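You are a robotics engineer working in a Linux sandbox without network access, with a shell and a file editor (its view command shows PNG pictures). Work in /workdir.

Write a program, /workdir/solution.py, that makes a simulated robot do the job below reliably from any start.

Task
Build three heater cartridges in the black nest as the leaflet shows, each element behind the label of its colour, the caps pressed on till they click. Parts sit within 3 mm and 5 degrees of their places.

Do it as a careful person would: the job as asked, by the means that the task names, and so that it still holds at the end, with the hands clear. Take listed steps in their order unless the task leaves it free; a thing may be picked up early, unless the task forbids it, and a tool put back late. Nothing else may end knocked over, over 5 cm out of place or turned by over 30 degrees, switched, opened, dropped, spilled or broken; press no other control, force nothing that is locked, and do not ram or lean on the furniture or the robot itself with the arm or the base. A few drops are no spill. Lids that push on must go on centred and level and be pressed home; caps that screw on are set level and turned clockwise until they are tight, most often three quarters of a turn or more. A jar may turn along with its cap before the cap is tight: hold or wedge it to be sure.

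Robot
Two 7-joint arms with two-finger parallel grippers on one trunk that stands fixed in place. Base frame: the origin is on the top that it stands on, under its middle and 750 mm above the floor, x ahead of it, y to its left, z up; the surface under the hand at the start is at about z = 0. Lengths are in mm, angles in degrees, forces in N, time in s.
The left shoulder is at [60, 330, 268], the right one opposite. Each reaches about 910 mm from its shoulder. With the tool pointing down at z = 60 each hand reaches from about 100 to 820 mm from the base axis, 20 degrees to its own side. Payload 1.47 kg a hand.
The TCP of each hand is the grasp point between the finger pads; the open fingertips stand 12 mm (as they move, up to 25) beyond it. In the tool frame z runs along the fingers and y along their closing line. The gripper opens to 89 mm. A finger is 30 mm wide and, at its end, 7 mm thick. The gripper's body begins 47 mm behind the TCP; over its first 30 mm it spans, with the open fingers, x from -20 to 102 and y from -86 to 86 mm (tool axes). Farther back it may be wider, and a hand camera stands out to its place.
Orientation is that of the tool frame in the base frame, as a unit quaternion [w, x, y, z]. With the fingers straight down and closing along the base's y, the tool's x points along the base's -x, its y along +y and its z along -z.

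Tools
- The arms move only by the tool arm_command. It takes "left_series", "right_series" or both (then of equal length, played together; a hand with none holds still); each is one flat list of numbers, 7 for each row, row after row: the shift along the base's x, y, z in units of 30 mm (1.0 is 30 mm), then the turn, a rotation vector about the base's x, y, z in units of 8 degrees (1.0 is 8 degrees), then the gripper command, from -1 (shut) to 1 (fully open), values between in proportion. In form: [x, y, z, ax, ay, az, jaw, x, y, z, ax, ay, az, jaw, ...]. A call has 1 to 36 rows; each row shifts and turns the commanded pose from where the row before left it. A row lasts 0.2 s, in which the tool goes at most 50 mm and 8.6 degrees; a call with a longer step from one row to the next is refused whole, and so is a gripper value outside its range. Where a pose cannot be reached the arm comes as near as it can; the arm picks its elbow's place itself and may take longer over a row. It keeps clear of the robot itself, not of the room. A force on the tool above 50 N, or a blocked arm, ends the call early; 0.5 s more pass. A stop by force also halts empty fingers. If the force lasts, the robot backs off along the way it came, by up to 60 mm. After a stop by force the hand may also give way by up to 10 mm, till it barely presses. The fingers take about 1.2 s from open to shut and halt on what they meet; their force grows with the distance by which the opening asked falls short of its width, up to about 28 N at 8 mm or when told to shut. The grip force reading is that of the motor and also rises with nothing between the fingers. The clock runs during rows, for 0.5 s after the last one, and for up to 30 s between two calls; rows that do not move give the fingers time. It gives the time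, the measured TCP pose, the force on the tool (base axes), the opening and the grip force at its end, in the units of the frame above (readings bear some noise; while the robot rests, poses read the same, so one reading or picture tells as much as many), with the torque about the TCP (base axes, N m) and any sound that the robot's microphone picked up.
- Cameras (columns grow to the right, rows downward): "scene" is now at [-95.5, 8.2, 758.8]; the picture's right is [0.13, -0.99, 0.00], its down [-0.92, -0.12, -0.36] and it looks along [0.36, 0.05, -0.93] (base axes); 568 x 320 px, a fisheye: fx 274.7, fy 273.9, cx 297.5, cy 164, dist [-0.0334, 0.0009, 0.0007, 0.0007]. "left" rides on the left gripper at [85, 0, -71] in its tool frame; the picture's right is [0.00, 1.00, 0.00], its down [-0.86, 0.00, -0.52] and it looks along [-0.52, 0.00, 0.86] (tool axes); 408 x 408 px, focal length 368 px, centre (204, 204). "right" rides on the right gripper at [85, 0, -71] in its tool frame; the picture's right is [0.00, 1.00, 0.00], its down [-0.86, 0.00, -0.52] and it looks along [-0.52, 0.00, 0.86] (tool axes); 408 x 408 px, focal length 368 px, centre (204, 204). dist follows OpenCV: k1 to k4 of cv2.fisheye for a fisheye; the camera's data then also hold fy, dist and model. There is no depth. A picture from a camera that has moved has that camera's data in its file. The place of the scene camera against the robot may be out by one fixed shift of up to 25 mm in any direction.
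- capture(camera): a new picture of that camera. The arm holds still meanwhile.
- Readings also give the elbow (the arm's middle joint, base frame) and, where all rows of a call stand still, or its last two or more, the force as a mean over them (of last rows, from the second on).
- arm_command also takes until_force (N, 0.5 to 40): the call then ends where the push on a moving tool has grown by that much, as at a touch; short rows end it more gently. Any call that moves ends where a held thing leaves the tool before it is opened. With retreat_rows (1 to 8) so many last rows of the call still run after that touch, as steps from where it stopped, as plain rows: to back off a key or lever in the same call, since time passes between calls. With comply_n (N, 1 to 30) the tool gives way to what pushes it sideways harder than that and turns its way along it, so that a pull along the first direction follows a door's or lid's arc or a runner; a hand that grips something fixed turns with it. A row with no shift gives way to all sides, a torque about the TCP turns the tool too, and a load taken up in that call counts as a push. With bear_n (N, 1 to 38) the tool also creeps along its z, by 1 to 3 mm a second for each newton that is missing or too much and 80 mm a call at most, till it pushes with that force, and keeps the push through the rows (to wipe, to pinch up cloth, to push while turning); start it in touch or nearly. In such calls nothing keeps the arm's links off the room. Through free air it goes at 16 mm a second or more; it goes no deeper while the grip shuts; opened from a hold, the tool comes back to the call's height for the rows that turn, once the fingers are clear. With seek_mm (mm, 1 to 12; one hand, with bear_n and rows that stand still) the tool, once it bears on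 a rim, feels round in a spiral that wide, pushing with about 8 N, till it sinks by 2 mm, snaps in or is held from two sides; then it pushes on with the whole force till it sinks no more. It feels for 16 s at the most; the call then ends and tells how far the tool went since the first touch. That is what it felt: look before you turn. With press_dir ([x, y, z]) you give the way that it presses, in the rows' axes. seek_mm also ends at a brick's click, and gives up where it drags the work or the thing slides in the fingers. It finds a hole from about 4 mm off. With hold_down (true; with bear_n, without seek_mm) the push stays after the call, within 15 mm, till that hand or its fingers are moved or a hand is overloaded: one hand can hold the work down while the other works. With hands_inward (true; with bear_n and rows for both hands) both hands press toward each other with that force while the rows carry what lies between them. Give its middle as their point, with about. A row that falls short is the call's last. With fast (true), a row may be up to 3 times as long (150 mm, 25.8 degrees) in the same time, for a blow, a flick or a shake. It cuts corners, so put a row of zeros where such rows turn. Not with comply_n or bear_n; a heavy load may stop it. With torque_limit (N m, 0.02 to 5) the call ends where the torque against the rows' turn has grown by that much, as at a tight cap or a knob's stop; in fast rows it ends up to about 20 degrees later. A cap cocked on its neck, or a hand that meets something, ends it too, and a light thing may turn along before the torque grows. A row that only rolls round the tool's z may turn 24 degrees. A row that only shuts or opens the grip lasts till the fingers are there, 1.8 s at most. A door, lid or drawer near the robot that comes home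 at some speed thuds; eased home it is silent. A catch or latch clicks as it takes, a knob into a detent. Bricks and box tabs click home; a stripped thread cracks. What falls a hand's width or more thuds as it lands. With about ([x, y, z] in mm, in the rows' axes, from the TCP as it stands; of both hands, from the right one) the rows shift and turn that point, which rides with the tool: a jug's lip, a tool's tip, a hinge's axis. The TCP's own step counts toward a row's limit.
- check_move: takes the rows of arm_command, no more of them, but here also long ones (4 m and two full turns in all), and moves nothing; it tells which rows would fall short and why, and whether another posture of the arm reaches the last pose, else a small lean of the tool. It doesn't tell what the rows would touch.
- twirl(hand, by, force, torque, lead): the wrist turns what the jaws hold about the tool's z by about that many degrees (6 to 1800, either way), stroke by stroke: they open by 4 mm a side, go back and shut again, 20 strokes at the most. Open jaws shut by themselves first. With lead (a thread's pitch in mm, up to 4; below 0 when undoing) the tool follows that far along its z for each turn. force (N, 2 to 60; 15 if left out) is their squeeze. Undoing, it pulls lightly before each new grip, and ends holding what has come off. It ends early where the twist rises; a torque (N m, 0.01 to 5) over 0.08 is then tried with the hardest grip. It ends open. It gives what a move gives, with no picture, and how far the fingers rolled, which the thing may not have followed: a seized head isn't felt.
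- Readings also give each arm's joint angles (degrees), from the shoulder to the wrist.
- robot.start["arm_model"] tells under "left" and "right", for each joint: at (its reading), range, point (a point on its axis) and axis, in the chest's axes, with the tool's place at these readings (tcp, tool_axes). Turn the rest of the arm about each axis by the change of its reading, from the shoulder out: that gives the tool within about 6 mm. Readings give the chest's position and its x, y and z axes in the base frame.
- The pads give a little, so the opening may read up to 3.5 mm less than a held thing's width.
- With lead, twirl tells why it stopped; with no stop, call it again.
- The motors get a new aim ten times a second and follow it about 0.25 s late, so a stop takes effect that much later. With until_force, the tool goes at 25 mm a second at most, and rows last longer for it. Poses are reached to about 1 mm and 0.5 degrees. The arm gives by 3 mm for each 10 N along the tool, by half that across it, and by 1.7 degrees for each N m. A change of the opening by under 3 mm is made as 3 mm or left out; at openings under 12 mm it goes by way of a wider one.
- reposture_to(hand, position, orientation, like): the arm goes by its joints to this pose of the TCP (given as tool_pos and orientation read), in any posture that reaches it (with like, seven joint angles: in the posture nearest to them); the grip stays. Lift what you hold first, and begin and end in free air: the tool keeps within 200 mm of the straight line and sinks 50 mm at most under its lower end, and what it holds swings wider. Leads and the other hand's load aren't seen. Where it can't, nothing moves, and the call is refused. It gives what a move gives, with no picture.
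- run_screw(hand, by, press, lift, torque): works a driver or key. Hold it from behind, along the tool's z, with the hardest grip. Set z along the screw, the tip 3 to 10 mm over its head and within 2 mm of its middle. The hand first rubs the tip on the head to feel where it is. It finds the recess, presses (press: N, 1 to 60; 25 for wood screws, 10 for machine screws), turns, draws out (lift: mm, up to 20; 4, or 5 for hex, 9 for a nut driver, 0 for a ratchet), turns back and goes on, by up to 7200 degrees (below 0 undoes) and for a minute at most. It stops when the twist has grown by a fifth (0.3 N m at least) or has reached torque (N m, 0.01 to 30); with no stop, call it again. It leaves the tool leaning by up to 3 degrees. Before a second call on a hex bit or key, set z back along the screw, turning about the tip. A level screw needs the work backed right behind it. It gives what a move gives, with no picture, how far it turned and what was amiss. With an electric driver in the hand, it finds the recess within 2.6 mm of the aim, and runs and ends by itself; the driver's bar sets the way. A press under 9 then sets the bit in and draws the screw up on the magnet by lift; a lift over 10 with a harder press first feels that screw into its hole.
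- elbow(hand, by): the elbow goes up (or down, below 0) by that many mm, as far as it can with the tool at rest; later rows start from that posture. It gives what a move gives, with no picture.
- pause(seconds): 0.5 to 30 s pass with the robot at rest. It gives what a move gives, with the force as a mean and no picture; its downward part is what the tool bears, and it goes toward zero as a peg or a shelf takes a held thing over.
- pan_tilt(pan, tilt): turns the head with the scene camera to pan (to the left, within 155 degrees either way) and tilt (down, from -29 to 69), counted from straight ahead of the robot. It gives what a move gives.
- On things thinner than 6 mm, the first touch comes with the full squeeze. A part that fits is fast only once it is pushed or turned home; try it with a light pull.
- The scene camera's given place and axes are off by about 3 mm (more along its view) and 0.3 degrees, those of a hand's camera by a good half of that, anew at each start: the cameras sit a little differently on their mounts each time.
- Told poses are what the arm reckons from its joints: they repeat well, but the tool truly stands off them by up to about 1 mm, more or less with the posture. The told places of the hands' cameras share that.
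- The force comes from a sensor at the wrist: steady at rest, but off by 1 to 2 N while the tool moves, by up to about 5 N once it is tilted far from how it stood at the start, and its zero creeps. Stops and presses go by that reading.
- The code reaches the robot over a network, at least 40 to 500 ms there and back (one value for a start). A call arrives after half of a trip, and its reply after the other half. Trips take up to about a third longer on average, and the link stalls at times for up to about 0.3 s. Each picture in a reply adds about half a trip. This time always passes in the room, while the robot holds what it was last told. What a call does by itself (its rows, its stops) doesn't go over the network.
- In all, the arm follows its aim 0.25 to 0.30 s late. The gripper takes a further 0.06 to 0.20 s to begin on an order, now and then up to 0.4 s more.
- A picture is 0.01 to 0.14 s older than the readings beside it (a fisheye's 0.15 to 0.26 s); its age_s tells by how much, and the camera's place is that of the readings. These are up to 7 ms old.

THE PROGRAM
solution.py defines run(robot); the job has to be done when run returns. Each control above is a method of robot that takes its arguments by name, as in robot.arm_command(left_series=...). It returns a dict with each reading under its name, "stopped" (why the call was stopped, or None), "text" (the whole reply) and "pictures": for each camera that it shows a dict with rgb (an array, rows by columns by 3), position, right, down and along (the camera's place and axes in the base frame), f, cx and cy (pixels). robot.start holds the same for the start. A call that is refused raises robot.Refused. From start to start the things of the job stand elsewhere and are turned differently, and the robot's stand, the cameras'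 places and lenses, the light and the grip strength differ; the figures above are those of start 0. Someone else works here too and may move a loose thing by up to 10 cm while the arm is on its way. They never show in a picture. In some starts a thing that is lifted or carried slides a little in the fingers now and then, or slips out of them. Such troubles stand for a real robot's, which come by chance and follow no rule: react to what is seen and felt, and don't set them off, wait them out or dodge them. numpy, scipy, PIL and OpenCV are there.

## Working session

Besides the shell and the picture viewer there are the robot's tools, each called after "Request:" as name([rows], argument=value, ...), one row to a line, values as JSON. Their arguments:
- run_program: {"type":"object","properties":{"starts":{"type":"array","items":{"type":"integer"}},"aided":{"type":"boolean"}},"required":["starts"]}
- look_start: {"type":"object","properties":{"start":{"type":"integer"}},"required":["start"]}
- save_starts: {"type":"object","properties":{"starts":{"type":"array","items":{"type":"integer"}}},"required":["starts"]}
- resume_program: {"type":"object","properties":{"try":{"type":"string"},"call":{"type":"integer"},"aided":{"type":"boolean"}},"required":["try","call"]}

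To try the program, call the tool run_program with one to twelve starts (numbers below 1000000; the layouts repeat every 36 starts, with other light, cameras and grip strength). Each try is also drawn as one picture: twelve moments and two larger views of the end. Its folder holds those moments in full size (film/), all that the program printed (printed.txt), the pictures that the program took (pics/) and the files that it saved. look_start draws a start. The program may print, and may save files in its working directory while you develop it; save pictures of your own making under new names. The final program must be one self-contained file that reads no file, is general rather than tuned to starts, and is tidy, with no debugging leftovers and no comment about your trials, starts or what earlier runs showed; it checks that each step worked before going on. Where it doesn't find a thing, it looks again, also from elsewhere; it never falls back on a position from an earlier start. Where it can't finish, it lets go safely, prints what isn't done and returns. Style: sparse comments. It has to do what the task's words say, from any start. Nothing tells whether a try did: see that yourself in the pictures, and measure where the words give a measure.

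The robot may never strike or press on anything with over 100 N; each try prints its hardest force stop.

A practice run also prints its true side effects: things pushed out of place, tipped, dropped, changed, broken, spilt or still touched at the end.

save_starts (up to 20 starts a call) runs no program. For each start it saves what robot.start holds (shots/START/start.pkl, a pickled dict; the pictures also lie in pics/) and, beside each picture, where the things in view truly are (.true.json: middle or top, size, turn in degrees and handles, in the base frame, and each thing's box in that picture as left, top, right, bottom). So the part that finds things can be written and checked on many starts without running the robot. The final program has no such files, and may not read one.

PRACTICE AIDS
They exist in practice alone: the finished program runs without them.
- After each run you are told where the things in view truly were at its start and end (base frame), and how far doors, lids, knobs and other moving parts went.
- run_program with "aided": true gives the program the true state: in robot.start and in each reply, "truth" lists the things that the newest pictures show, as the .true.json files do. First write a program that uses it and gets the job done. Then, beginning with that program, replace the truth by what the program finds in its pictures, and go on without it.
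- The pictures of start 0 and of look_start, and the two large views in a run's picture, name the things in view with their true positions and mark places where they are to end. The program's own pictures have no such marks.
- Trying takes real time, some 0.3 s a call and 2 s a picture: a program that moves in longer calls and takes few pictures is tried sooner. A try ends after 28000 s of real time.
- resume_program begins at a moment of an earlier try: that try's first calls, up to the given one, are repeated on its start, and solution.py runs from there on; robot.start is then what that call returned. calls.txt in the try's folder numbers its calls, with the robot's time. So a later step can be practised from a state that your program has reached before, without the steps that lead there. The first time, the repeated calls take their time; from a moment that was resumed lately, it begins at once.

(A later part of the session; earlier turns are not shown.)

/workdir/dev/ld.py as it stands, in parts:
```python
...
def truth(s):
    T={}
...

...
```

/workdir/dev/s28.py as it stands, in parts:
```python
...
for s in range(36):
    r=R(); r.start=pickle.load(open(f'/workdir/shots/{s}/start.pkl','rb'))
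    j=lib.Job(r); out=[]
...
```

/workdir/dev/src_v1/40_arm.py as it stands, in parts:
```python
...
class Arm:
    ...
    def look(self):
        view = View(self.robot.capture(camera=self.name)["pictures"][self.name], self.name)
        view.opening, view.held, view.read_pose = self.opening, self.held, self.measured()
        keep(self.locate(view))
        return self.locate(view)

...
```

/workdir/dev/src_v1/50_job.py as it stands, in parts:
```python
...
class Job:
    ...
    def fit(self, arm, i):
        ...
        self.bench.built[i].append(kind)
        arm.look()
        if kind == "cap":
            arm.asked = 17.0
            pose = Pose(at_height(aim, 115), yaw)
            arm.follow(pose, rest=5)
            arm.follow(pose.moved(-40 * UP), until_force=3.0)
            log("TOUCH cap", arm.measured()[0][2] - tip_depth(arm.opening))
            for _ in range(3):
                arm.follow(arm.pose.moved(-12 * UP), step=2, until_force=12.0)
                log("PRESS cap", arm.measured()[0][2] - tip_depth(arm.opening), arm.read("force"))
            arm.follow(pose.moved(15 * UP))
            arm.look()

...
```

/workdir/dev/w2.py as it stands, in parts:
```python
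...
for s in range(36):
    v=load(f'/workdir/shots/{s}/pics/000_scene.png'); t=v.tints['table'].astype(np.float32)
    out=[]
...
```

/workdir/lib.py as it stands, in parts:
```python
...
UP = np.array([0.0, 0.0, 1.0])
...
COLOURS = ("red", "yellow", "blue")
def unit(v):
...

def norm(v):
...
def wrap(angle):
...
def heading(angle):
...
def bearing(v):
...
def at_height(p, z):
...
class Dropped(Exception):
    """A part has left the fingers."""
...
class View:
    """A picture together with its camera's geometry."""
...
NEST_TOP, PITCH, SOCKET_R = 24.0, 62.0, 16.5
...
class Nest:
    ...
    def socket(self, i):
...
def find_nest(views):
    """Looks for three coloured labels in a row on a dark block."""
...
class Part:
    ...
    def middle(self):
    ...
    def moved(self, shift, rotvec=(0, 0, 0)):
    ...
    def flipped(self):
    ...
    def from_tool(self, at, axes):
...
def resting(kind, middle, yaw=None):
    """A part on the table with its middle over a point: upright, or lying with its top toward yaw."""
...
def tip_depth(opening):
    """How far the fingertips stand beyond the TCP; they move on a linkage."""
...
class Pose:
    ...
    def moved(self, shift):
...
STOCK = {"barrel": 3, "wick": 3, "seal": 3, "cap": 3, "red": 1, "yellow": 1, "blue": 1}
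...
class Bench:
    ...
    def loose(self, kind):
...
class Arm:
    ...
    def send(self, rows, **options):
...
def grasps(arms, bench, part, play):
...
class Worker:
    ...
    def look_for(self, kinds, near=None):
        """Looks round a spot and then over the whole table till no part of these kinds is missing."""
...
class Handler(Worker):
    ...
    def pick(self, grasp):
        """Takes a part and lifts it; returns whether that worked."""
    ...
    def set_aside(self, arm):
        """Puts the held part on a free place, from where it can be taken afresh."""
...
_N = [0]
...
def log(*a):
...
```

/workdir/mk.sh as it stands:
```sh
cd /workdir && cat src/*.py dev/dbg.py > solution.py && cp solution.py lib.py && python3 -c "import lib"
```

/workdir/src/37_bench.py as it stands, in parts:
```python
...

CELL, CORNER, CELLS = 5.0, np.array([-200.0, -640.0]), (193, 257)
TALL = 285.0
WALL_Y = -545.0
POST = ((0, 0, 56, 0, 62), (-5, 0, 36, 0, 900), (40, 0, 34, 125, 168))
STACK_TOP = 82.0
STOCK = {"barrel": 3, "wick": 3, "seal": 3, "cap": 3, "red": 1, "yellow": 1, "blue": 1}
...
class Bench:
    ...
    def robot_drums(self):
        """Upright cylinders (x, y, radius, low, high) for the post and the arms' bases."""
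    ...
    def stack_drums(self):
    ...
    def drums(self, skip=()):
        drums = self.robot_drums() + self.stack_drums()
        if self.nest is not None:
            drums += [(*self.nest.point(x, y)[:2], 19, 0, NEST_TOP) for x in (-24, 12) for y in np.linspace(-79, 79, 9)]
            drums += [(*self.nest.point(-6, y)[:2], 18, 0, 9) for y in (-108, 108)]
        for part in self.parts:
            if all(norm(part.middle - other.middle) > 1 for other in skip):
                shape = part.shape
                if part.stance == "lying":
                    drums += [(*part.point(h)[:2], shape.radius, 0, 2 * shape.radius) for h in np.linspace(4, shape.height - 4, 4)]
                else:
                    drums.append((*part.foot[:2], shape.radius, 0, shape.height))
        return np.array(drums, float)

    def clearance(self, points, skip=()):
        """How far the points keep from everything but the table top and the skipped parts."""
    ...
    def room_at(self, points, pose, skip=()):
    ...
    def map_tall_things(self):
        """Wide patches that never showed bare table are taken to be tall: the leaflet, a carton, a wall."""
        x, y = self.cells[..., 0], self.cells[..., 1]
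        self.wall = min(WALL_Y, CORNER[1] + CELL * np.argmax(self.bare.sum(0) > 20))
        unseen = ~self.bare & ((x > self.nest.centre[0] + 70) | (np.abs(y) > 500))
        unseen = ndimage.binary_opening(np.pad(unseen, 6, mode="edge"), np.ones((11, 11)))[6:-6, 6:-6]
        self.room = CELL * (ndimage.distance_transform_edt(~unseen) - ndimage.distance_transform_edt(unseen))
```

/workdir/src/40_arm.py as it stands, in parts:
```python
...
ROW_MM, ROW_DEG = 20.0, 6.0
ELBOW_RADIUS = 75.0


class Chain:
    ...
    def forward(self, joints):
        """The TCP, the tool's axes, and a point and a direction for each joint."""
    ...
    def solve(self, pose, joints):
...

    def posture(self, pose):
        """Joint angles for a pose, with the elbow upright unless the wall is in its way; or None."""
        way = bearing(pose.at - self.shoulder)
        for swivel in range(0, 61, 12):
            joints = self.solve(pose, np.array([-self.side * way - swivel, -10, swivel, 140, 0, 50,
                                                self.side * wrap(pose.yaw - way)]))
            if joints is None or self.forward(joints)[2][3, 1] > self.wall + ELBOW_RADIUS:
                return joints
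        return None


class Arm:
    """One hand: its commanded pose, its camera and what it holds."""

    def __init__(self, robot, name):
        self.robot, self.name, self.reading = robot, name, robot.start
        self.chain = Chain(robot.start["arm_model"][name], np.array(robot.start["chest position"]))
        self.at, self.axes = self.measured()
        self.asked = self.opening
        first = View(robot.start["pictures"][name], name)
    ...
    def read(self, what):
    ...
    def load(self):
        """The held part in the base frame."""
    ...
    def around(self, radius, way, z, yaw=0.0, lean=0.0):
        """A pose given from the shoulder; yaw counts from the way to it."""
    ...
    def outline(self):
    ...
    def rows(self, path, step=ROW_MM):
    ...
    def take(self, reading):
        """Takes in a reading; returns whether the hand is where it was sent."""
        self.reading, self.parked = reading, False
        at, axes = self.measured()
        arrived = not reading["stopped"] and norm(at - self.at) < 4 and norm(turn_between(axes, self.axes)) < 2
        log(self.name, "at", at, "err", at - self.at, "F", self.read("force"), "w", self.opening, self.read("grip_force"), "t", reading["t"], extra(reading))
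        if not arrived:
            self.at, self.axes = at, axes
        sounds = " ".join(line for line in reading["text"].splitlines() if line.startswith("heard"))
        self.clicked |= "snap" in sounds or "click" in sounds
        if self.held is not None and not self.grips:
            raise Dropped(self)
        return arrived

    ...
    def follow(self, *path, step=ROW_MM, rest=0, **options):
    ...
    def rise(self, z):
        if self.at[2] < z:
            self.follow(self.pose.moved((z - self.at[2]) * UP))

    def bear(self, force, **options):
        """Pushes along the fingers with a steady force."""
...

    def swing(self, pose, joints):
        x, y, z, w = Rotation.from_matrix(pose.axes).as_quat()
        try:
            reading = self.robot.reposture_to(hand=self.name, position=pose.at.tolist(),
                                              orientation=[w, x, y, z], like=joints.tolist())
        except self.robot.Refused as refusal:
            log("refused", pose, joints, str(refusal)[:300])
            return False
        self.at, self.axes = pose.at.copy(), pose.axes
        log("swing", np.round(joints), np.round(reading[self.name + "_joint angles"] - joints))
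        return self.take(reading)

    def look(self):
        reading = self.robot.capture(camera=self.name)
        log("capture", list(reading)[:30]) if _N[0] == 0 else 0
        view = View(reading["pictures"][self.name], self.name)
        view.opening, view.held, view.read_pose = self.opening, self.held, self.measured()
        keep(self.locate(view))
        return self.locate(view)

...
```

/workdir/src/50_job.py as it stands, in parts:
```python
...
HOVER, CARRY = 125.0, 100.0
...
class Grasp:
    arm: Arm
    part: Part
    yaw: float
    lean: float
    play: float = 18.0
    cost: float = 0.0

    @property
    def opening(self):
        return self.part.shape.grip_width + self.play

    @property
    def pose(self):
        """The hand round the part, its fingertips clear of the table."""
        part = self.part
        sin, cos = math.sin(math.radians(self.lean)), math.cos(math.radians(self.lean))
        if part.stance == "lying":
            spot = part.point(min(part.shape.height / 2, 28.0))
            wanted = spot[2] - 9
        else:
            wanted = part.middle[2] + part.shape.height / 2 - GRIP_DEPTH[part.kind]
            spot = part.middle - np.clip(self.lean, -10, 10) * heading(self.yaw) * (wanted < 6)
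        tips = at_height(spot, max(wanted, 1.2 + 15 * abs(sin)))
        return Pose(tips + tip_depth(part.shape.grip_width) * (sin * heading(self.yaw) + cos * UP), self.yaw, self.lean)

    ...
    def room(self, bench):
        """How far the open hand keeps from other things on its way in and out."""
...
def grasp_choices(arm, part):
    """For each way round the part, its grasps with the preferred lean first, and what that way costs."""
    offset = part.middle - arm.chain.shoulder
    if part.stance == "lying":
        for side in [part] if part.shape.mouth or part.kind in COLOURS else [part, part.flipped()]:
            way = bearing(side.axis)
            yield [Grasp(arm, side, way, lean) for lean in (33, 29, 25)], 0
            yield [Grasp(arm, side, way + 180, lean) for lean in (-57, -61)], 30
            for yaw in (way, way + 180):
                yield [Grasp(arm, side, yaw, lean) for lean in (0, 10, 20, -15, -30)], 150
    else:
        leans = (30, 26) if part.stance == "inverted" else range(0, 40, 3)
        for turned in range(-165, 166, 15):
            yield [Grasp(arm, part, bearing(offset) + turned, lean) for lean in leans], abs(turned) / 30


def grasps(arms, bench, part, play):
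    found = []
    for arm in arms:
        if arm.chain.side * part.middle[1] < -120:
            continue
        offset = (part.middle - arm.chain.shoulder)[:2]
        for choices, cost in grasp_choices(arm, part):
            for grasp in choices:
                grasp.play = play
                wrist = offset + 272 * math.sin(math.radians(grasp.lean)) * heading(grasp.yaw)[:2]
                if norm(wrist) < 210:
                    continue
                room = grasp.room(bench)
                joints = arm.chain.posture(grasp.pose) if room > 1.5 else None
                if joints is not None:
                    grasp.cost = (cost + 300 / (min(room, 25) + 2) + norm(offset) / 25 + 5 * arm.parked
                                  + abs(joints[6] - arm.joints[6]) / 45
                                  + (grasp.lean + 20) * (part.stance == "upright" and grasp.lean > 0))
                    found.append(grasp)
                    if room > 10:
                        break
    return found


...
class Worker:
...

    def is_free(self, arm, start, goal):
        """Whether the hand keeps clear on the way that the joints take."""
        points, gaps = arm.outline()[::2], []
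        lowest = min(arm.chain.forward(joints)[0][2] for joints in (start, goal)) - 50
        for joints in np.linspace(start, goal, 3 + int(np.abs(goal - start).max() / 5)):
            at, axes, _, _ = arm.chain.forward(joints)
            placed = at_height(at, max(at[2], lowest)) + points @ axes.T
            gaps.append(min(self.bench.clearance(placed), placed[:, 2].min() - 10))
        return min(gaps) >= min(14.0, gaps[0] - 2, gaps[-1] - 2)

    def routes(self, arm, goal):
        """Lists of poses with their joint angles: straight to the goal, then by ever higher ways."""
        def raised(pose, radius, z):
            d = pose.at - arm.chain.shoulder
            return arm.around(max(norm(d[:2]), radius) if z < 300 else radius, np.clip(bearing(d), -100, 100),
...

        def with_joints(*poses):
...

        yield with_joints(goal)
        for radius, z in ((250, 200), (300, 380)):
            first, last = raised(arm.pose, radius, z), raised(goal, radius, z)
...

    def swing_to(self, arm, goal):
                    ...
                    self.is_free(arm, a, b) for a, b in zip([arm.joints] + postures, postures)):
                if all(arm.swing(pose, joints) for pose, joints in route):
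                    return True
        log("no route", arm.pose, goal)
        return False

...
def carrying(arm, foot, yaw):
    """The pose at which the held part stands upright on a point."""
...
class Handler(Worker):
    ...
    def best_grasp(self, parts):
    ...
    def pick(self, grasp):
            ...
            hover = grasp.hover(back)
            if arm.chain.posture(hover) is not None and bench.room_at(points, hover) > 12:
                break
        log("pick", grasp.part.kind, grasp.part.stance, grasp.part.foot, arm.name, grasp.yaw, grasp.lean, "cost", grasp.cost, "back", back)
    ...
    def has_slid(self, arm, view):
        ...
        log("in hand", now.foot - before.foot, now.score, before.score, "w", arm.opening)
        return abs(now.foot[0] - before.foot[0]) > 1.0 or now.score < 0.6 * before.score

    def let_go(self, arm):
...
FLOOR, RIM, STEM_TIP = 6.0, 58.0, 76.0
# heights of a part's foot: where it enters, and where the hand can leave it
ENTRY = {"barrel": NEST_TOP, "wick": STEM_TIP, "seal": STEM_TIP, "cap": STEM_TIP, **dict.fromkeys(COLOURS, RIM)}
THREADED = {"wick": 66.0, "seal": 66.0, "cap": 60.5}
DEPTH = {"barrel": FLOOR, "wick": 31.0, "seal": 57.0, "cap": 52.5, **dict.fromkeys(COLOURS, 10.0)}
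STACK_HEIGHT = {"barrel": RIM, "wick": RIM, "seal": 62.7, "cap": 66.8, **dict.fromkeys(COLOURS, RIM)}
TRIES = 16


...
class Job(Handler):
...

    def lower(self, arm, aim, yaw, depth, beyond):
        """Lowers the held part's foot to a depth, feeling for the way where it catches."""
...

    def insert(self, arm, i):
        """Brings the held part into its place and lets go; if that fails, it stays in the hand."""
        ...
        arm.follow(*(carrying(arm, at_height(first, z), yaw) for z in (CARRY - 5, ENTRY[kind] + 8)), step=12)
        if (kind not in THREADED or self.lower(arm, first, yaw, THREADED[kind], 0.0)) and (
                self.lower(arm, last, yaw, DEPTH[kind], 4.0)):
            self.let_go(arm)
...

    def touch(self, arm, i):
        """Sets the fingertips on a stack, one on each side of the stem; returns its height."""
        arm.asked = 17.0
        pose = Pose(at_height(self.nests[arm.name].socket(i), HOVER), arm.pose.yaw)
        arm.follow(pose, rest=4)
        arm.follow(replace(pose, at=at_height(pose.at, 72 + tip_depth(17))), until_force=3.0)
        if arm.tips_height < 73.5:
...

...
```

```bash
cd /workdir && python3 - <<'E'
def sub(f,a,b,n=1):
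    s=open(f).read(); assert a in s,(f,a); open(f,'w').write(s.replace(a,b,n))
def cut(f,a,b,new):
    s=open(f).read(); i=s.index(a); j=s.index(b,i); open(f,'w').write(s[:i]+new+s[j:])
A='src/40_arm.py'; B='src/37_bench.py'; J='src/50_job.py'
sub(A,'ELBOW_RADIUS = 75.0\n','ELBOW_RADIUS, ELBOW_REACH, WRIST_RADIUS = 48.0, 105.0, 95.0\n')
cut(A,'    def posture(self','class Arm:','''    def wall_gap(self, joints):
        """How far the elbow, a drum along its joint's axis, and the wrist keep from the side wall."""
        _, _, points, spins = self.forward(joints)
        along = min(abs(spins[3, 1]), 1.0)
        elbow = points[3, 1] - ELBOW_REACH * along - ELBOW_RADIUS * math.sqrt(1 - along ** 2)
        return min(elbow, points[4, 1] - WRIST_RADIUS) - self.wall

    def posture(self, pose):
        """Joint angles for a pose, with the elbow upright and clear of the wall; or None."""
        way = bearing(pose.at - 200 * pose.axes[:, 2] - self.shoulder)
        joints = self.solve(pose, np.array([-self.side * way, -10, 0, 140, 0, 50, self.side * wrap(pose.yaw - way)]))
        return joints if joints is not None and self.wall_gap(joints) > 18 else None


''')
sub(A,'''"t", reading["t"], extra''','''"t", reading["t"], "gap", round(self.chain.wall_gap(self.joints)), extra''')
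sub(A,'''        if self.at[2] < z:
            self.follow(self.pose.moved((z - self.at[2]) * UP))
''','''        for _ in range(3):
            if self.at[2] < z - 1:
                self.follow(self.pose.moved((z - self.at[2]) * UP))
''')
cut(A,'    def swing(self','    def look(self','''    def swing(self, pose, joints):
        """Goes to a pose by the joints; returns whether it got there, or None if that is refused."""
        x, y, z, w = Rotation.from_matrix(pose.axes).as_quat()
        try:
            reading = self.robot.reposture_to(hand=self.name, position=pose.at.tolist(),
                                              orientation=[w, x, y, z], like=joints.tolist())
        except self.robot.Refused as refusal:
            log("refused", pose, joints, str(refusal)[:300])
            return None
        self.at, self.axes = pose.at.copy(), pose.axes
        log("swing", np.round(joints), np.round(reading[self.name + "_joint angles"] - joints))
        return self.take(reading)

''')
sub(A,'''        log("capture", list(reading)[:30]) if _N[0] == 0 else 0
''','')
sub(A,'''        reading = self.robot.capture(camera=self.name)
        view = View(reading["pictures"][self.name], self.name)
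''','''        view = View(self.robot.capture(camera=self.name)["pictures"][self.name], self.name)
''')
sub(A,'''        if self.held is not None and not self.grips:
''','''        if self.held is not None and ("left the tool" in str(reading["stopped"]) or not self.grips):
''')
sub(B,'WALL_Y = -545.0','WALL_Y = -525.0   # till the side wall has been seen')
sub(B,'CELL, CORNER, CELLS = 5.0, np.array([-200.0, -640.0]), (193, 257)','CELL, CORNER, CELLS = 5.0, np.array([-200.0, -700.0]), (193, 281)')
sub(B,'''        self.wall = min(WALL_Y, CORNER[1] + CELL * np.argmax(self.bare.sum(0) > 20))
''','''        rows = np.nonzero(self.bare.sum(0) > 20)[0]
        self.wall = min(CORNER[1] + CELL * rows[0], -500.0) if len(rows) else WALL_Y
''')
sub(B,'''        drums = self.robot_drums() + self.stack_drums()
''','''        drums = list(POST) + [(*s[:2], BASE_KEEP_OUT, 0, 150) for s in self.shoulders] + self.stack_drums()
''')
sub(B,'STACK_TOP = 82.0','STACK_TOP, BASE_KEEP_OUT = 82.0, 73.0')
cut(J,'    def is_free(self','    def routes(self','''    def is_free(self, arm, start, goal):
        """Whether the hand and the elbow keep clear on the way that the joints take."""
        points, gaps = arm.outline()[::2], []
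        lowest = min(arm.chain.forward(joints)[0][2] for joints in (start, goal)) - 50
        for joints in np.linspace(start, goal, 3 + int(np.abs(goal - start).max() / 5)):
            at, axes, _, _ = arm.chain.forward(joints)
            placed = at_height(at, max(at[2], lowest)) + points @ axes.T
            gaps.append((min(self.bench.clearance(placed), placed[:, 2].min() - 10), arm.chain.wall_gap(joints)))
        gaps = np.array(gaps)
        return bool(np.all(gaps >= np.minimum(14.0, np.minimum(gaps[0], gaps[-1]) - 2)))

''')
sub(J,'((250, 200), (300, 380))','((290, 200), (340, 380))')
sub(J,'''                if all(arm.swing(pose, joints) for pose, joints in route):
                    return True
''','''                for pose, joints in route:
                    arrived = arm.swing(pose, joints)
                    if not arrived:
                        break
                if arrived is not None or pose is goal:
                    return bool(arrived)
''')
sub(J,'''    play: float = 18.0
    cost''','''    inset: float = 10.0   # how far a leaning hand reaches past the middle of a flat part
    play: float = 18.0
    cost''')
sub(J,'np.clip(self.lean, -10, 10) * heading','min(self.lean, self.inset) * heading')
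sub(J,'''            yield [Grasp(arm, part, bearing(offset) + turned, lean) for lean in leans], abs(turned) / 30
''','''            for inset in (10, 5) if norm(offset[:2]) < 110 else (10,):
                yield [Grasp(arm, part, bearing(offset) + turned, lean, inset) for lean in leans], abs(turned) / 30 - inset
''')
sub(J,'if arm.chain.side * part.middle[1] < -120:','if arm.chain.side * part.middle[1] < (-200 if part.middle[0] > 180 else -100):')
sub(J,'''                joints = arm.chain.posture(grasp.pose) if room > 1.5 else None
                if joints is not None:
''','''                joints = arm.chain.posture(grasp.pose) if room > 1.5 else None
                if joints is not None and arm.chain.posture(grasp.pose.moved(CARRY * UP)) is not None:
''')
sub(J,'''            if arm.chain.posture(hover) is not None and bench.room_at(points, hover) > 12:
''','''            joints = arm.chain.posture(hover)
            if joints is not None and joints[3] < 172 and bench.room_at(points, hover) > 12:
''')
sub(J,'''        return abs(now.foot[0] - before.foot[0]) > 1.0 or now.score < 0.6 * before.score
''','''        return min(abs(now.foot[0] - part.foot[0]) for part in (before, arm.held)) > 1.2 or now.score < 0.6 * before.score
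''')
cut(J,'    def lower(self','    def insert(self','''    def lower(self, arm, aim, yaw, enough, goal):
        """Lowers the held part's foot toward a goal height, feeling for the way if it catches too soon."""
        soft = arm.held.kind in ("wick", "seal")
        if arm.load.foot[2] > goal + 5:
            arm.follow(carrying(arm, at_height(aim, arm.held.from_tool(arm.at, arm.axes).foot[2]), yaw), rest=1)
            arm.follow(carrying(arm, at_height(aim, goal), yaw), step=3.0, until_force=5.0 if soft else 12.0)
            log("STOP", arm.held.kind, arm.load.foot - at_height(aim, 0), "tips", arm.tips_height)
        for width in (2.0, 3.5):
            if arm.load.foot[2] > enough:
                arm.bear(4.0 if soft else 8.0, seek_mm=width)
                log("SEEK", arm.held.kind, arm.load.foot - at_height(aim, 0), "tips", arm.tips_height)
        return arm.load.foot[2] <= enough

''')
sub(J,'''(kind not in THREADED or self.lower(arm, first, yaw, THREADED[kind], 0.0)) and (
                self.lower(arm, last, yaw, DEPTH[kind], 4.0)):''','''(kind not in THREADED or self.lower(arm, first, yaw, *THREADED[kind])) and self.lower(arm, last, yaw, *INSERTED[kind]):''')
cut(J,"# heights of a part's foot",'STACK_HEIGHT','''ENTRY = {"barrel": NEST_TOP, "wick": STEM_TIP, "seal": STEM_TIP, "cap": STEM_TIP, **dict.fromkeys(COLOURS, RIM)}
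# heights of a part's foot, as (low enough, aimed at): over the stem's tip, and in its place
THREADED = {"wick": (69.0, 66.0), "seal": (69.0, 66.0), "cap": (62.5, 60.5)}
INSERTED = {"barrel": (8.5, 1.0), "wick": (53.0, 26.0), "seal": (59.0, 52.0), "cap": (54.5, 47.0),
            **dict.fromkeys(COLOURS, (12.5, 5.0))}
''')
sub(J,'arm.asked = 17.0','arm.asked = 19.0'); sub(J,'tip_depth(17)','tip_depth(19)',2)
E
sh mk.sh; cat > dev/plan.py <<'E'
# offline: can every part of every layout be grasped; start swings against the wall
from ld import *
import pickle,time
from dataclasses import replace
class R: pass
W=[759,690,546,702,651,645,603,645,645,546,630,705,540,633,636,606,558,702,750,645,651,606,735,657,699,696,726,609,624,591,705,549,555,546,636,585]
for s in map(int,sys.argv[1:]) if sys.argv[1:] else range(36):
    r=R(); r.start=pickle.load(open(f'/workdir/shots/{s}/start.pkl','rb'))
    j=lib.Job(r); b=j.bench; a=j.arms[1]
    p=replace(a.pose,at=lib.at_height(a.at,380)); q0=a.chain.solve(p,a.joints)
    g=a.chain.posture(a.around(290,14,330,np.sign(a.chain.side*a.joints[6])*135))
    b.wall=-W[s]+8
    for x in j.arms: x.chain.wall=b.wall
    gaps=[round(a.chain.wall_gap(a.joints)),round(min(a.chain.wall_gap(q) for q in np.linspace(q0,g,20)))]
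    b.nest=lib.find_nest([load(f'/workdir/shots/{s}/pics/000_scene.png')]); b.room=540.-b.cells[...,0]
    b.parts=[lib.resting(k,c) for k,c in truth(s)]
    bad=[];t=time.time()
    for p in b.parts:
        G=j.best_grasp([p])
        if G is None: bad.append((p.kind,p.foot[:2].round().tolist(),None))
        elif G.cost>70 or G.inset<10: bad.append((p.kind,p.foot[:2].round().tolist(),G.arm.name,G.lean,G.inset,round(G.room(b))))
    print(s,gaps,len(b.parts),round(time.time()-t),bad,flush=True)
E
cd dev; time python3 plan.py
```

```text
0 [135, 138] 15 5 []
1 [130, 131] 12 5 []
2 [148, 60] 13 4 []
3 [75, 77] 14 4 []
4 [20, 23] 14 4 []
5 [29, 27] 15 6 []
6 [122, 102] 14 5 []
7 [141, 131] 15 3 [('seal', [48.0, -230.0], 'right', 27, 5, 7)]
8 [58, 55] 15 3 []
9 [107, 60] 13 3 []
10 [131, 118] 14 6 []
11 [72, 75] 15 4 [('cap', [58.0, -223.0], 'right', 27, 5, 13)]
12 [121, 56] 14 3 []
13 [111, 105] 15 6 []
14 [81, 73] 15 6 [('barrel', [585.0, 247.0], None)]
15 [184, 122] 13 3 []
16 [123, 72] 12 6 [('wick', [597.0, -215.0], None), ('seal', [72.0, 37.0], 'right', 27, 10, 6)]
17 [257, 218] 15 5 []
18 [165, 165] 13 3 []
19 [160, 143] 14 5 []
20 [168, 149] 15 6 [('cap', [162.0, -295.0], 'right', 27, 5, 14)]
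21 [244, 122] 13 6 []
22 [194, 193] 11 2 []
23 [136, 130] 15 5 []
24 [98, 92] 15 7 [('seal', [512.0, -343.0], 'right', 3, 10, 3)]
25 [128, 127] 15 5 []
26 [84, 85] 13 7 []
27 [172, 125] 14 3 []
28 [-18, 32] 14 7 [('wick', [109.0, -253.0], 'right', 27, 10, 8)]
29 [-1, -3] 14 6 [('seal', [514.0, -242.0], 'right', 6, 10, 4)]
30 [96, 100] 15 6 []
31 [102, 63] 13 9 [('seal', [70.0, -58.0], 'left', 21, 10, 12), ('seal', [80.0, 57.0], 'right', 18, 10, 8), ('cap', [149.0, -246.0], 'right', 36, 10, 15)]
32 [163, 71] 13 15 [('barrel', [523.0, 333.0], 'left', 15, 10, 2), ('seal', [564.0, -198.0], None)]
33 [6, 9] 15 5 [('seal', [139.0, -280.0], 'right', 36, 5, 7)]
34 [52, 51] 15 8 []
35 [115, 90] 14 5 []
real	3m12.104s
user	3m11.928s
sys	0m0.118s
```

```bash
cd /workdir && python3 - <<'E'
def sub(f,a,b,n=1):
    s=open(f).read(); assert a in s,(f,a); open(f,'w').write(s.replace(a,b,n))
J='src/50_job.py'
sub(J,'''    inset: float = 10.0   # how far a leaning hand reaches past the middle of a flat part
''','')
sub(J,'''            spot = part.middle - min(self.lean, self.inset) * heading(self.yaw) * (wanted < 6)
''','''            # a leaning hand has to reach past the middle of a flat part
            inset = np.clip(norm((part.middle - self.arm.chain.shoulder)[:2]) - BASE_KEEP_OUT - 15, 4, 10)
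            spot = part.middle - min(self.lean, inset) * heading(self.yaw) * (wanted < 6)
''')
sub(J,'''            for inset in (10, 5) if norm(offset[:2]) < 110 else (10,):
                yield [Grasp(arm, part, bearing(offset) + turned, lean, inset) for lean in leans], abs(turned) / 30 - inset
''','''            yield [Grasp(arm, part, bearing(offset) + turned, lean) for lean in leans], abs(turned) / 30
''')
E
sh mk.sh; cat > dev/x_topple.py <<'E'

_Job = Job
class LayJob(_Job):
    """lays one part of each kind down (barrel and cap also upside down), then runs the job"""
    def survey(self):
        super().survey()
        bench = self.bench
        for kind, times in (("barrel", 1), ("barrel", 2), ("red", 1), ("wick", 1), ("cap", 2), ("seal", 1)):
            parts = [p for p in bench.loose(kind) if p.stance == "upright" and not getattr(p, "done", 0)]
            for n in range(times):
                for attempt in range(3):
                    fl = [p.flipped() for p in parts]
                    G = [g for p in (fl if n == 0 else parts) for g in grasps(self.arms, bench, p, 18.0)]
                    if not G: break
                    g = min(G, key=lambda g: g.cost + 50 * attempt * np.random.rand())
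                    if n == 0: g.part = g.part.flipped()
                    if self.pick(g): break
                if not G or g.arm.held is None: log("XFAIL", kind, n); break
                g.arm.held = g.arm.held.flipped()
                self.set_aside(g.arm)
                bench.parts[-1] = bench.parts[-1].flipped(); parts = [bench.parts[-1]]
                log("XLAID", kind, n, parts[0].middle, parts[0].axis)
        bench.parts = []
        self.look_for(list(STOCK))
        log("XFOUND", [(p.kind, p.stance, p.middle[:2].round().tolist(), round(float(p.score), 2)) for p in bench.parts])
class DropJob(_Job):
    """lets the first part of each kind fall while it is carried"""
    seen = set()
    def insert(self, arm, i):
        kind = "e" if arm.held.kind in COLOURS else arm.held.kind
        if kind not in self.seen:
            self.seen.add(kind)
            way = unit(at_height(self.bench.nest.socket(i) - arm.at, 0))
            rows = arm.rows([arm.pose.moved(way * 40)], 10.0)
            back = arm.rows([arm.pose.moved(-way * 60)], 20.0)
            still = [[0.0] * 6 + rows[0][6:]]
            arm.send(back)
            arm.asked = arm.opening + 8
            rows = arm.rows([arm.pose.moved(way * 100)], 20.0)
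            held, arm.held = arm.held, None
            arm.send(rows)
            arm.held = held
            raise Dropped(arm)
        return super().insert(arm, i)
def Job(robot):
    p = [round(v) for v in robot.start["left_tool_pos"]]
    near = lambda q: norm(np.array(p) - q) < 3
    return (LayJob if near([374, 114, 315]) else DropJob if near([361, 152, 328]) or near([407, 495, 255]) else _Job)(robot)
E
cat lib.py dev/x_topple.py > solution.py; python3 -c "import solution"
```

```text
(no output)
```

Request:
run_program(starts=[0,2,7,12,14,16,29,31,32,33], aided=true)

```text
start 0: the program ran to its end; ended at 383 s after 221 calls; force stops 0; side effects: none; picture: runs/016_start0/film.png
truly, at the start (base frame, mm): cartridge barrel middle [225.0, 56.0, 26.0], turned -167.0 degrees; red heater element middle [360.0, 68.0, 33.0], turned -92.0 degrees; wick tube middle [170.0, 29.0, 20.0], turned 40.0 degrees; silicone seal middle [195.0, -132.0, 4.0], turned 59.0 degrees; cartridge barrel middle [424.0, 140.0, 26.0], turned 142.0 degrees; yellow heater element middle [277.0, 219.0, 33.0], turned -115.0 degrees; wick tube middle [445.0, 14.0, 20.0], turned -176.0 degrees; silicone seal middle [390.0, -11.0, 4.0], turned 133.0 degrees; cartridge barrel middle [389.0, -255.0, 26.0], turned -82.0 degrees; blue heater element middle [152.0, 121.0, 33.0], turned 10.0 degrees; wick tube middle [47.0, -199.0, 20.0], turned 178.0 degrees; silicone seal middle [367.0, -106.0, 4.0], turned -11.0 degrees; end cap middle [208.0, -295.0, 8.0], turned -76.0 degrees; end cap middle [310.0, -435.0, 8.0], turned -69.0 degrees; end cap middle [366.0, -351.0, 8.0], turned -162.0 degrees; leaflet middle [618.0, -71.0, 133.0], turned -87.0 degrees
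truly, at the end (base frame, mm): 
Stopped: there is no free place for the barrel
Not done: still to be fitted are 3 x barrel, 3 x wick, 3 x seal, 3 x cap, 1 x red, 1 x yellow, 1 x blue

start 2: the program ran to its end; ended at 774 s after 427 calls; force stops 0; side effects: none; picture: runs/016_start2/film.png
truly, at the start (base frame, mm): cartridge barrel middle [399.0, 476.0, 26.0], turned 72.0 degrees; wick tube middle [341.0, -8.0, 20.0], turned -126.0 degrees; silicone seal middle [247.0, -82.0, 4.0], turned -147.0 degrees; cartridge barrel middle [380.0, 200.0, 26.0], turned 41.0 degrees; yellow heater element middle [330.0, 271.0, 33.0], turned -120.0 degrees; wick tube middle [291.0, -153.0, 20.0], turned 11.0 degrees; silicone seal middle [216.0, 97.0, 4.0], turned 113.0 degrees; cartridge barrel middle [149.0, 122.0, 26.0], turned 36.0 degrees; wick tube middle [262.0, 282.0, 20.0], turned -180.0 degrees; silicone seal middle [429.0, 77.0, 4.0], turned 153.0 degrees; end cap middle [99.0, -105.0, 8.0], turned -94.0 degrees; end cap middle [347.0, -98.0, 8.0], turned -76.0 degrees; end cap middle [345.0, -226.0, 8.0], turned -132.0 degrees; leaflet middle [579.0, 48.0, 133.0], turned -87.0 degrees
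truly, at the end (base frame, mm): red heater element middle [298.0, 182.0, 43.0], turned -140.0 degrees; yellow heater element middle [297.0, 120.0, 43.0], turned -160.0 degrees; silicone seal middle [298.0, 182.0, 59.0], turned 151.0 degrees; cartridge barrel middle [297.0, 181.0, 32.0], turned 89.0 degrees; wick tube middle [297.0, 181.0, 35.0], turned 159.0 degrees; silicone seal middle [298.0, 120.0, 59.0], turned 158.0 degrees; end cap middle [297.0, 181.0, 59.0], turned -68.0 degrees; end cap middle [298.0, 120.0, 59.0], turned -53.0 degrees; end cap middle [297.0, 58.0, 59.0], turned -84.0 degrees; stock carton middle [647.0, -400.0, 50.0], turned -87.0 degrees
All three cartridges are built.

start 7: the program ran to its end; ended at 386 s after 258 calls; force stops 0; side effects: none; picture: runs/016_start7/film.png
truly, at the start (base frame, mm): cartridge barrel middle [271.0, 193.0, 26.0], turned -155.0 degrees; red heater element middle [302.0, 252.0, 33.0], turned -89.0 degrees; wick tube middle [205.0, -24.0, 20.0], turned -7.0 degrees; silicone seal middle [390.0, 27.0, 4.0], turned -107.0 degrees; cartridge barrel middle [379.0, 182.0, 26.0], turned -74.0 degrees; yellow heater element middle [462.0, 312.0, 33.0], turned -37.0 degrees; wick tube middle [392.0, -156.0, 20.0], turned 48.0 degrees; silicone seal middle [48.0, -230.0, 4.0], turned -100.0 degrees; cartridge barrel middle [192.0, 68.0, 26.0], turned -66.0 degrees; blue heater element middle [84.0, 210.0, 33.0], turned -50.0 degrees; wick tube middle [248.0, -142.0, 20.0], turned -68.0 degrees; silicone seal middle [408.0, -62.0, 4.0], turned 150.0 degrees; end cap middle [264.0, -224.0, 8.0], turned -101.0 degrees; end cap middle [399.0, -229.0, 8.0], turned 39.0 degrees; end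 cap middle [298.0, -310.0, 8.0], turned -98.0 degrees; leaflet middle [556.0, 43.0, 133.0], turned -89.0 degrees
truly, at the end (base frame, mm): cartridge barrel middle [297.0, -43.0, 32.0], turned 135.0 degrees; red heater element middle [297.0, 82.0, 43.0], turned -147.0 degrees; wick tube middle [205.0, -24.0, 20.0], turned -7.0 degrees; silicone seal middle [390.0, 27.0, 4.0], turned -107.0 degrees; cartridge barrel middle [297.0, 19.0, 32.0], turned -101.0 degrees; yellow heater element middle [297.0, 19.0, 43.0], turned -87.0 degrees; wick tube middle [392.0, -156.0, 20.0], turned 48.0 degrees; silicone seal middle [48.0, -230.0, 4.0], turned -100.0 degrees; cartridge barrel middle [297.0, 82.0, 32.0], turned -42.0 degrees; blue heater element middle [297.0, -43.0, 43.0], turned -29.0 degrees; wick tube middle [202.0, -238.0, 12.0], turned 19.0 degrees; silicone seal middle [408.0, -62.0, 4.0], turned 150.0 degrees; end cap middle [265.0, -225.0, 8.0], turned -100.0 degrees; end cap middle [399.0, -229.0, 8.0], turned 39.0 degrees; end cap middle [298.0, -310.0, 8.0], turned -98.0 degrees; stock carton middle [647.0, -500.0, 50.0], turned -87.0 degrees
Stopped: there is no free place for the wick
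Not done: still to be fitted are 3 x wick, 3 x seal, 3 x cap

start 12: the program ran to its end; ended at 607 s after 389 calls; force stops 0; side effects: none; picture: runs/016_start12/film.png
truly, at the start (base frame, mm): cartridge barrel middle [204.0, 269.0, 26.0], turned 146.0 degrees; red heater element middle [377.0, 257.0, 33.0], turned 39.0 degrees; wick tube middle [395.0, -3.0, 20.0], turned 150.0 degrees; silicone seal middle [67.0, -149.0, 4.0], turned 54.0 degrees; cartridge barrel middle [385.0, 190.0, 26.0], turned -7.0 degrees; yellow heater element middle [395.0, 425.0, 33.0], turned -120.0 degrees; wick tube middle [443.0, -184.0, 20.0], turned -148.0 degrees; silicone seal middle [235.0, -291.0, 4.0], turned 18.0 degrees; cartridge barrel middle [444.0, 105.0, 26.0], turned -72.0 degrees; blue heater element middle [193.0, 376.0, 33.0], turned 129.0 degrees; wick tube middle [181.0, 132.0, 20.0], turned 24.0 degrees; end cap middle [232.0, -162.0, 8.0], turned -91.0 degrees; end cap middle [187.0, -70.0, 8.0], turned -38.0 degrees; end cap middle [369.0, -190.0, 8.0], turned -68.0 degrees; leaflet middle [621.0, 21.0, 133.0], turned -88.0 degrees; stock carton middle [647.0, -400.0, 50.0], turned -87.0 degrees
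truly, at the end (base frame, mm): red heater element middle [297.0, 182.0, 43.0], turned 16.0 degrees; silicone seal middle [298.0, 182.0, 59.0], turned -57.0 degrees; cartridge barrel middle [298.0, 182.0, 32.0], turned -16.0 degrees; yellow heater element middle [298.0, 120.0, 43.0], turned -150.0 degrees; silicone seal middle [297.0, 120.0, 59.0], turned 71.0 degrees; wick tube middle [298.0, 183.0, 35.0], turned 48.0 degrees; end cap middle [298.0, 182.0, 59.0], turned -68.0 degrees; end cap middle [297.0, 59.0, 59.0], turned -43.0 degrees; end cap middle [297.0, 120.0, 59.0], turned -31.0 degrees; stock carton middle [647.0, -400.0, 50.0], turned -87.0 degrees
All three cartridges are built.

start 14: the program ran to its end; ended at 758 s after 434 calls; force stops 1, the hardest at 50 N; side effects: none; picture: runs/016_start14/film.png
truly, at the start (base frame, mm): cartridge barrel middle [95.0, 224.0, 26.0], turned 122.0 degrees; red heater element middle [210.0, 248.0, 33.0], turned -92.0 degrees; wick tube middle [332.0, -119.0, 20.0], turned 168.0 degrees; silicone seal middle [118.0, -173.0, 4.0], turned -166.0 degrees; cartridge barrel middle [234.0, -66.0, 26.0], turned -47.0 degrees; yellow heater element middle [270.0, 257.0, 33.0], turned 177.0 degrees; wick tube middle [150.0, 31.0, 20.0], turned 147.0 degrees; silicone seal middle [391.0, 3.0, 4.0], turned 79.0 degrees; cartridge barrel middle [585.0, 247.0, 26.0], turned -125.0 degrees; blue heater element middle [171.0, 158.0, 33.0], turned -83.0 degrees; wick tube middle [191.0, -412.0, 20.0], turned 60.0 degrees; silicone seal middle [419.0, -309.0, 4.0], turned 47.0 degrees; end cap middle [170.0, -247.0, 8.0], turned -62.0 degrees; end cap middle [315.0, -328.0, 8.0], turned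 -30.0 degrees; end cap middle [253.0, -179.0, 8.0], turned -81.0 degrees; leaflet middle [614.0, -11.0, 133.0], turned -92.0 degrees
truly, at the end (base frame, mm): cartridge barrel middle [298.0, -42.0, 32.0], turned 77.0 degrees; wick tube middle [297.0, 21.0, 35.0], turned 177.0 degrees; cartridge barrel middle [297.0, 20.0, 32.0], turned -35.0 degrees; yellow heater element middle [297.0, 21.0, 43.0], turned 145.0 degrees; wick tube middle [297.0, 82.0, 35.0], turned 116.0 degrees; silicone seal middle [297.0, 21.0, 59.0], turned 102.0 degrees; cartridge barrel middle [297.0, 82.0, 32.0], turned -164.0 degrees; blue heater element middle [298.0, -43.0, 43.0], turned -82.0 degrees; end cap middle [297.0, 82.0, 59.0], turned -40.0 degrees; end cap middle [297.0, 20.0, 59.0], turned 23.0 degrees; end cap middle [298.0, -42.0, 59.0], turned -67.0 degrees; stock carton middle [647.0, -500.0, 50.0], turned -87.0 degrees
All three cartridges are built.

start 16: the program ran to its end; ended at 761 s after 432 calls; force stops 0; side effects: none; picture: runs/016_start16/film.png
truly, at the start (base frame, mm): cartridge barrel middle [275.0, 305.0, 26.0], turned 21.0 degrees; wick tube middle [393.0, 11.0, 20.0], turned -114.0 degrees; yellow heater element middle [415.0, 387.0, 33.0], turned -104.0 degrees; wick tube middle [597.0, -215.0, 20.0], turned -47.0 degrees; silicone seal middle [72.0, 37.0, 4.0], turned 151.0 degrees; cartridge barrel middle [431.0, 144.0, 26.0], turned -103.0 degrees; blue heater element middle [159.0, 270.0, 33.0], turned -174.0 degrees; wick tube middle [206.0, 80.0, 20.0], turned -73.0 degrees; silicone seal middle [67.0, -188.0, 4.0], turned 24.0 degrees; end cap middle [151.0, -103.0, 8.0], turned -119.0 degrees; end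 cap middle [402.0, -135.0, 8.0], turned -63.0 degrees; end cap middle [322.0, -135.0, 8.0], turned -110.0 degrees; leaflet middle [624.0, 110.0, 133.0], turned -88.0 degrees
truly, at the end (base frame, mm): red heater element middle [298.0, 181.0, 43.0], turned -124.0 degrees; silicone seal middle [298.0, 182.0, 59.0], turned 24.0 degrees; cartridge barrel middle [298.0, 182.0, 32.0], turned 106.0 degrees; yellow heater element middle [297.0, 120.0, 43.0], turned -149.0 degrees; cartridge barrel middle [297.0, 120.0, 32.0], turned -117.0 degrees; wick tube middle [297.0, 182.0, 35.0], turned -35.0 degrees; end cap middle [298.0, 182.0, 59.0], turned -82.0 degrees; end cap middle [297.0, 120.0, 59.0], turned -41.0 degrees; end cap middle [297.0, 58.0, 59.0], turned -88.0 degrees; stock carton middle [647.0, -400.0, 50.0], turned -87.0 degrees
All three cartridges are built.

start 29: the program ran to its end; ended at 717 s after 410 calls; force stops 0; side effects: none; picture: runs/016_start29/film.png
truly, at the start (base frame, mm): cartridge barrel middle [447.0, 131.0, 26.0], turned -14.0 degrees; red heater element middle [237.0, 286.0, 33.0], turned 124.0 degrees; wick tube middle [404.0, -252.0, 20.0], turned -112.0 degrees; silicone seal middle [514.0, -242.0, 4.0], turned 1.0 degrees; cartridge barrel middle [184.0, 102.0, 26.0], turned -167.0 degrees; yellow heater element middle [422.0, 259.0, 33.0], turned -114.0 degrees; wick tube middle [182.0, -196.0, 20.0], turned -52.0 degrees; silicone seal middle [186.0, -150.0, 4.0], turned 1.0 degrees; blue heater element middle [147.0, 226.0, 33.0], turned 16.0 degrees; wick tube middle [403.0, -33.0, 20.0], turned 160.0 degrees; silicone seal middle [386.0, 71.0, 4.0], turned 81.0 degrees; end cap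 middle [197.0, -260.0, 8.0], turned -66.0 degrees; end cap middle [276.0, -285.0, 8.0], turned -67.0 degrees; end cap middle [244.0, -127.0, 8.0], turned -130.0 degrees; leaflet middle [594.0, 53.0, 133.0], turned -87.0 degrees; stock carton middle [647.0, -450.0, 50.0], turned -87.0 degrees
truly, at the end (base frame, mm): cartridge barrel middle [297.0, 70.0, 32.0], turned -34.0 degrees; red heater element middle [298.0, 132.0, 43.0], turned 99.0 degrees; wick tube middle [297.0, 8.0, 35.0], turned -76.0 degrees; silicone seal middle [297.0, 8.0, 59.0], turned 46.0 degrees; cartridge barrel middle [297.0, 132.0, 32.0], turned -145.0 degrees; yellow heater element middle [298.0, 70.0, 43.0], turned -154.0 degrees; wick tube middle [297.0, 70.0, 35.0], turned -38.0 degrees; silicone seal middle [298.0, 69.0, 59.0], turned 30.0 degrees; cartridge barrel middle [297.0, 8.0, 32.0], turned -129.0 degrees; blue heater element middle [297.0, 8.0, 43.0], turned 15.0 degrees; wick tube middle [298.0, 132.0, 35.0], turned 160.0 degrees; silicone seal middle [298.0, 132.0, 59.0], turned 85.0 degrees; end cap middle [297.0, 132.0, 59.0], turned -30.0 degrees; end cap middle [297.0, 8.0, 59.0], turned -24.0 degrees; end cap middle [297.0, 70.0, 59.0], turned -118.0 degrees; stock carton middle [647.0, -450.0, 50.0], turned -87.0 degrees
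All three cartridges are built.

start 31: the program ran to its end; ended at 820 s after 407 calls; force stops 0; side effects: none; picture: runs/016_start31/film.png
truly, at the start (base frame, mm): cartridge barrel middle [87.0, 116.0, 26.0], turned 75.0 degrees; wick tube middle [307.0, -287.0, 20.0], turned 12.0 degrees; silicone seal middle [70.0, -58.0, 4.0], turned -118.0 degrees; yellow heater element middle [313.0, 358.0, 33.0], turned -35.0 degrees; wick tube middle [312.0, -26.0, 20.0], turned -76.0 degrees; silicone seal middle [80.0, 57.0, 4.0], turned 145.0 degrees; cartridge barrel middle [253.0, 470.0, 26.0], turned 4.0 degrees; blue heater element middle [259.0, 274.0, 33.0], turned -89.0 degrees; wick tube middle [224.0, -80.0, 20.0], turned -177.0 degrees; silicone seal middle [432.0, 110.0, 4.0], turned 37.0 degrees; end cap middle [149.0, -246.0, 8.0], turned -104.0 degrees; end cap middle [237.0, -132.0, 8.0], turned 169.0 degrees; end cap middle [264.0, -204.0, 8.0], turned -75.0 degrees; leaflet middle [579.0, 79.0, 133.0], turned -89.0 degrees
truly, at the end (base frame, mm): cartridge barrel middle [247.0, 120.0, 32.0], turned 111.0 degrees; red heater element middle [248.0, 181.0, 43.0], turned 65.0 degrees; silicone seal middle [247.0, 120.0, 59.0], turned -123.0 degrees; cartridge barrel middle [247.0, 58.0, 32.0], turned -168.0 degrees; yellow heater element middle [247.0, 119.0, 43.0], turned -86.0 degrees; cartridge barrel middle [247.0, 182.0, 32.0], turned -71.0 degrees; blue heater element middle [246.0, 59.0, 43.0], turned -121.0 degrees; wick tube middle [247.0, 119.0, 35.0], turned -177.0 degrees; silicone seal middle [247.0, 59.0, 59.0], turned 24.0 degrees; end cap middle [247.0, 120.0, 59.0], turned -86.0 degrees; end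 cap middle [247.0, 182.0, 59.0], turned -175.0 degrees; end cap middle [247.0, 58.0, 59.0], turned -43.0 degrees; stock carton middle [597.0, -400.0, 50.0], turned -87.0 degrees
All three cartridges are built.

start 32: the program ran to its end; ended at 641 s after 382 calls; force stops 0; side effects: none; picture: runs/016_start32/film.png
truly, at the start (base frame, mm): cartridge barrel middle [374.0, 264.0, 26.0], turned 35.0 degrees; red heater element middle [405.0, 339.0, 33.0], turned -121.0 degrees; wick tube middle [348.0, 85.0, 20.0], turned -68.0 degrees; silicone seal middle [469.0, 109.0, 4.0], turned 47.0 degrees; yellow heater element middle [307.0, 359.0, 33.0], turned -48.0 degrees; wick tube middle [126.0, 42.0, 20.0], turned 74.0 degrees; silicone seal middle [459.0, 52.0, 4.0], turned -179.0 degrees; cartridge barrel middle [523.0, 333.0, 26.0], turned 80.0 degrees; wick tube middle [187.0, 10.0, 20.0], turned -12.0 degrees; silicone seal middle [564.0, -198.0, 4.0], turned -87.0 degrees; end cap middle [148.0, -190.0, 8.0], turned 178.0 degrees; end cap middle [275.0, -160.0, 8.0], turned -165.0 degrees; end cap middle [291.0, -72.0, 8.0], turned -124.0 degrees; leaflet middle [613.0, 75.0, 133.0], turned -86.0 degrees
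truly, at the end (base frame, mm): cartridge barrel middle [297.0, 182.0, 32.0], turned 15.0 degrees; red heater element middle [297.0, 181.0, 43.0], turned -130.0 degrees; silicone seal middle [297.0, 119.0, 59.0], turned 78.0 degrees; yellow heater element middle [297.0, 119.0, 43.0], turned -100.0 degrees; silicone seal middle [297.0, 182.0, 59.0], turned -176.0 degrees; cartridge barrel middle [297.0, 120.0, 32.0], turned 36.0 degrees; wick tube middle [297.0, 182.0, 35.0], turned 23.0 degrees; end cap middle [297.0, 182.0, 59.0], turned -158.0 degrees; end cap middle [297.0, 58.0, 59.0], turned -146.0 degrees; end cap middle [297.0, 120.0, 59.0], turned -111.0 degrees; stock carton middle [647.0, -400.0, 50.0], turned -87.0 degrees
All three cartridges are built.

start 33: the program ran to its end; ended at 850 s after 407 calls; force stops 0; side effects: none; picture: runs/016_start33/film.png
truly, at the start (base frame, mm): cartridge barrel middle [390.0, 101.0, 26.0], turned -126.0 degrees; red heater element middle [327.0, 380.0, 33.0], turned -105.0 degrees; wick tube middle [202.0, 239.0, 20.0], turned -8.0 degrees; silicone seal middle [427.0, -55.0, 4.0], turned 78.0 degrees; cartridge barrel middle [471.0, 198.0, 26.0], turned 4.0 degrees; yellow heater element middle [347.0, 277.0, 33.0], turned -109.0 degrees; wick tube middle [343.0, -247.0, 20.0], turned 69.0 degrees; silicone seal middle [139.0, -280.0, 4.0], turned -16.0 degrees; cartridge barrel middle [242.0, -16.0, 26.0], turned 151.0 degrees; blue heater element middle [289.0, 308.0, 33.0], turned 17.0 degrees; wick tube middle [214.0, 106.0, 20.0], turned -42.0 degrees; silicone seal middle [421.0, 27.0, 4.0], turned -45.0 degrees; end cap middle [94.0, -157.0, 8.0], turned -83.0 degrees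; end cap middle [233.0, -108.0, 8.0], turned -113.0 degrees; end cap middle [403.0, -217.0, 8.0], turned -96.0 degrees; leaflet middle [621.0, 36.0, 133.0], turned -89.0 degrees
truly, at the end (base frame, mm): end cap middle [297.0, 182.0, 59.0], turned -77.0 degrees; end cap middle [297.0, 57.0, 59.0], turned -107.0 degrees; end cap middle [297.0, 120.0, 59.0], turned -52.0 degrees; stock carton middle [647.0, -400.0, 50.0], turned -87.0 degrees
All three cartridges are built.
```

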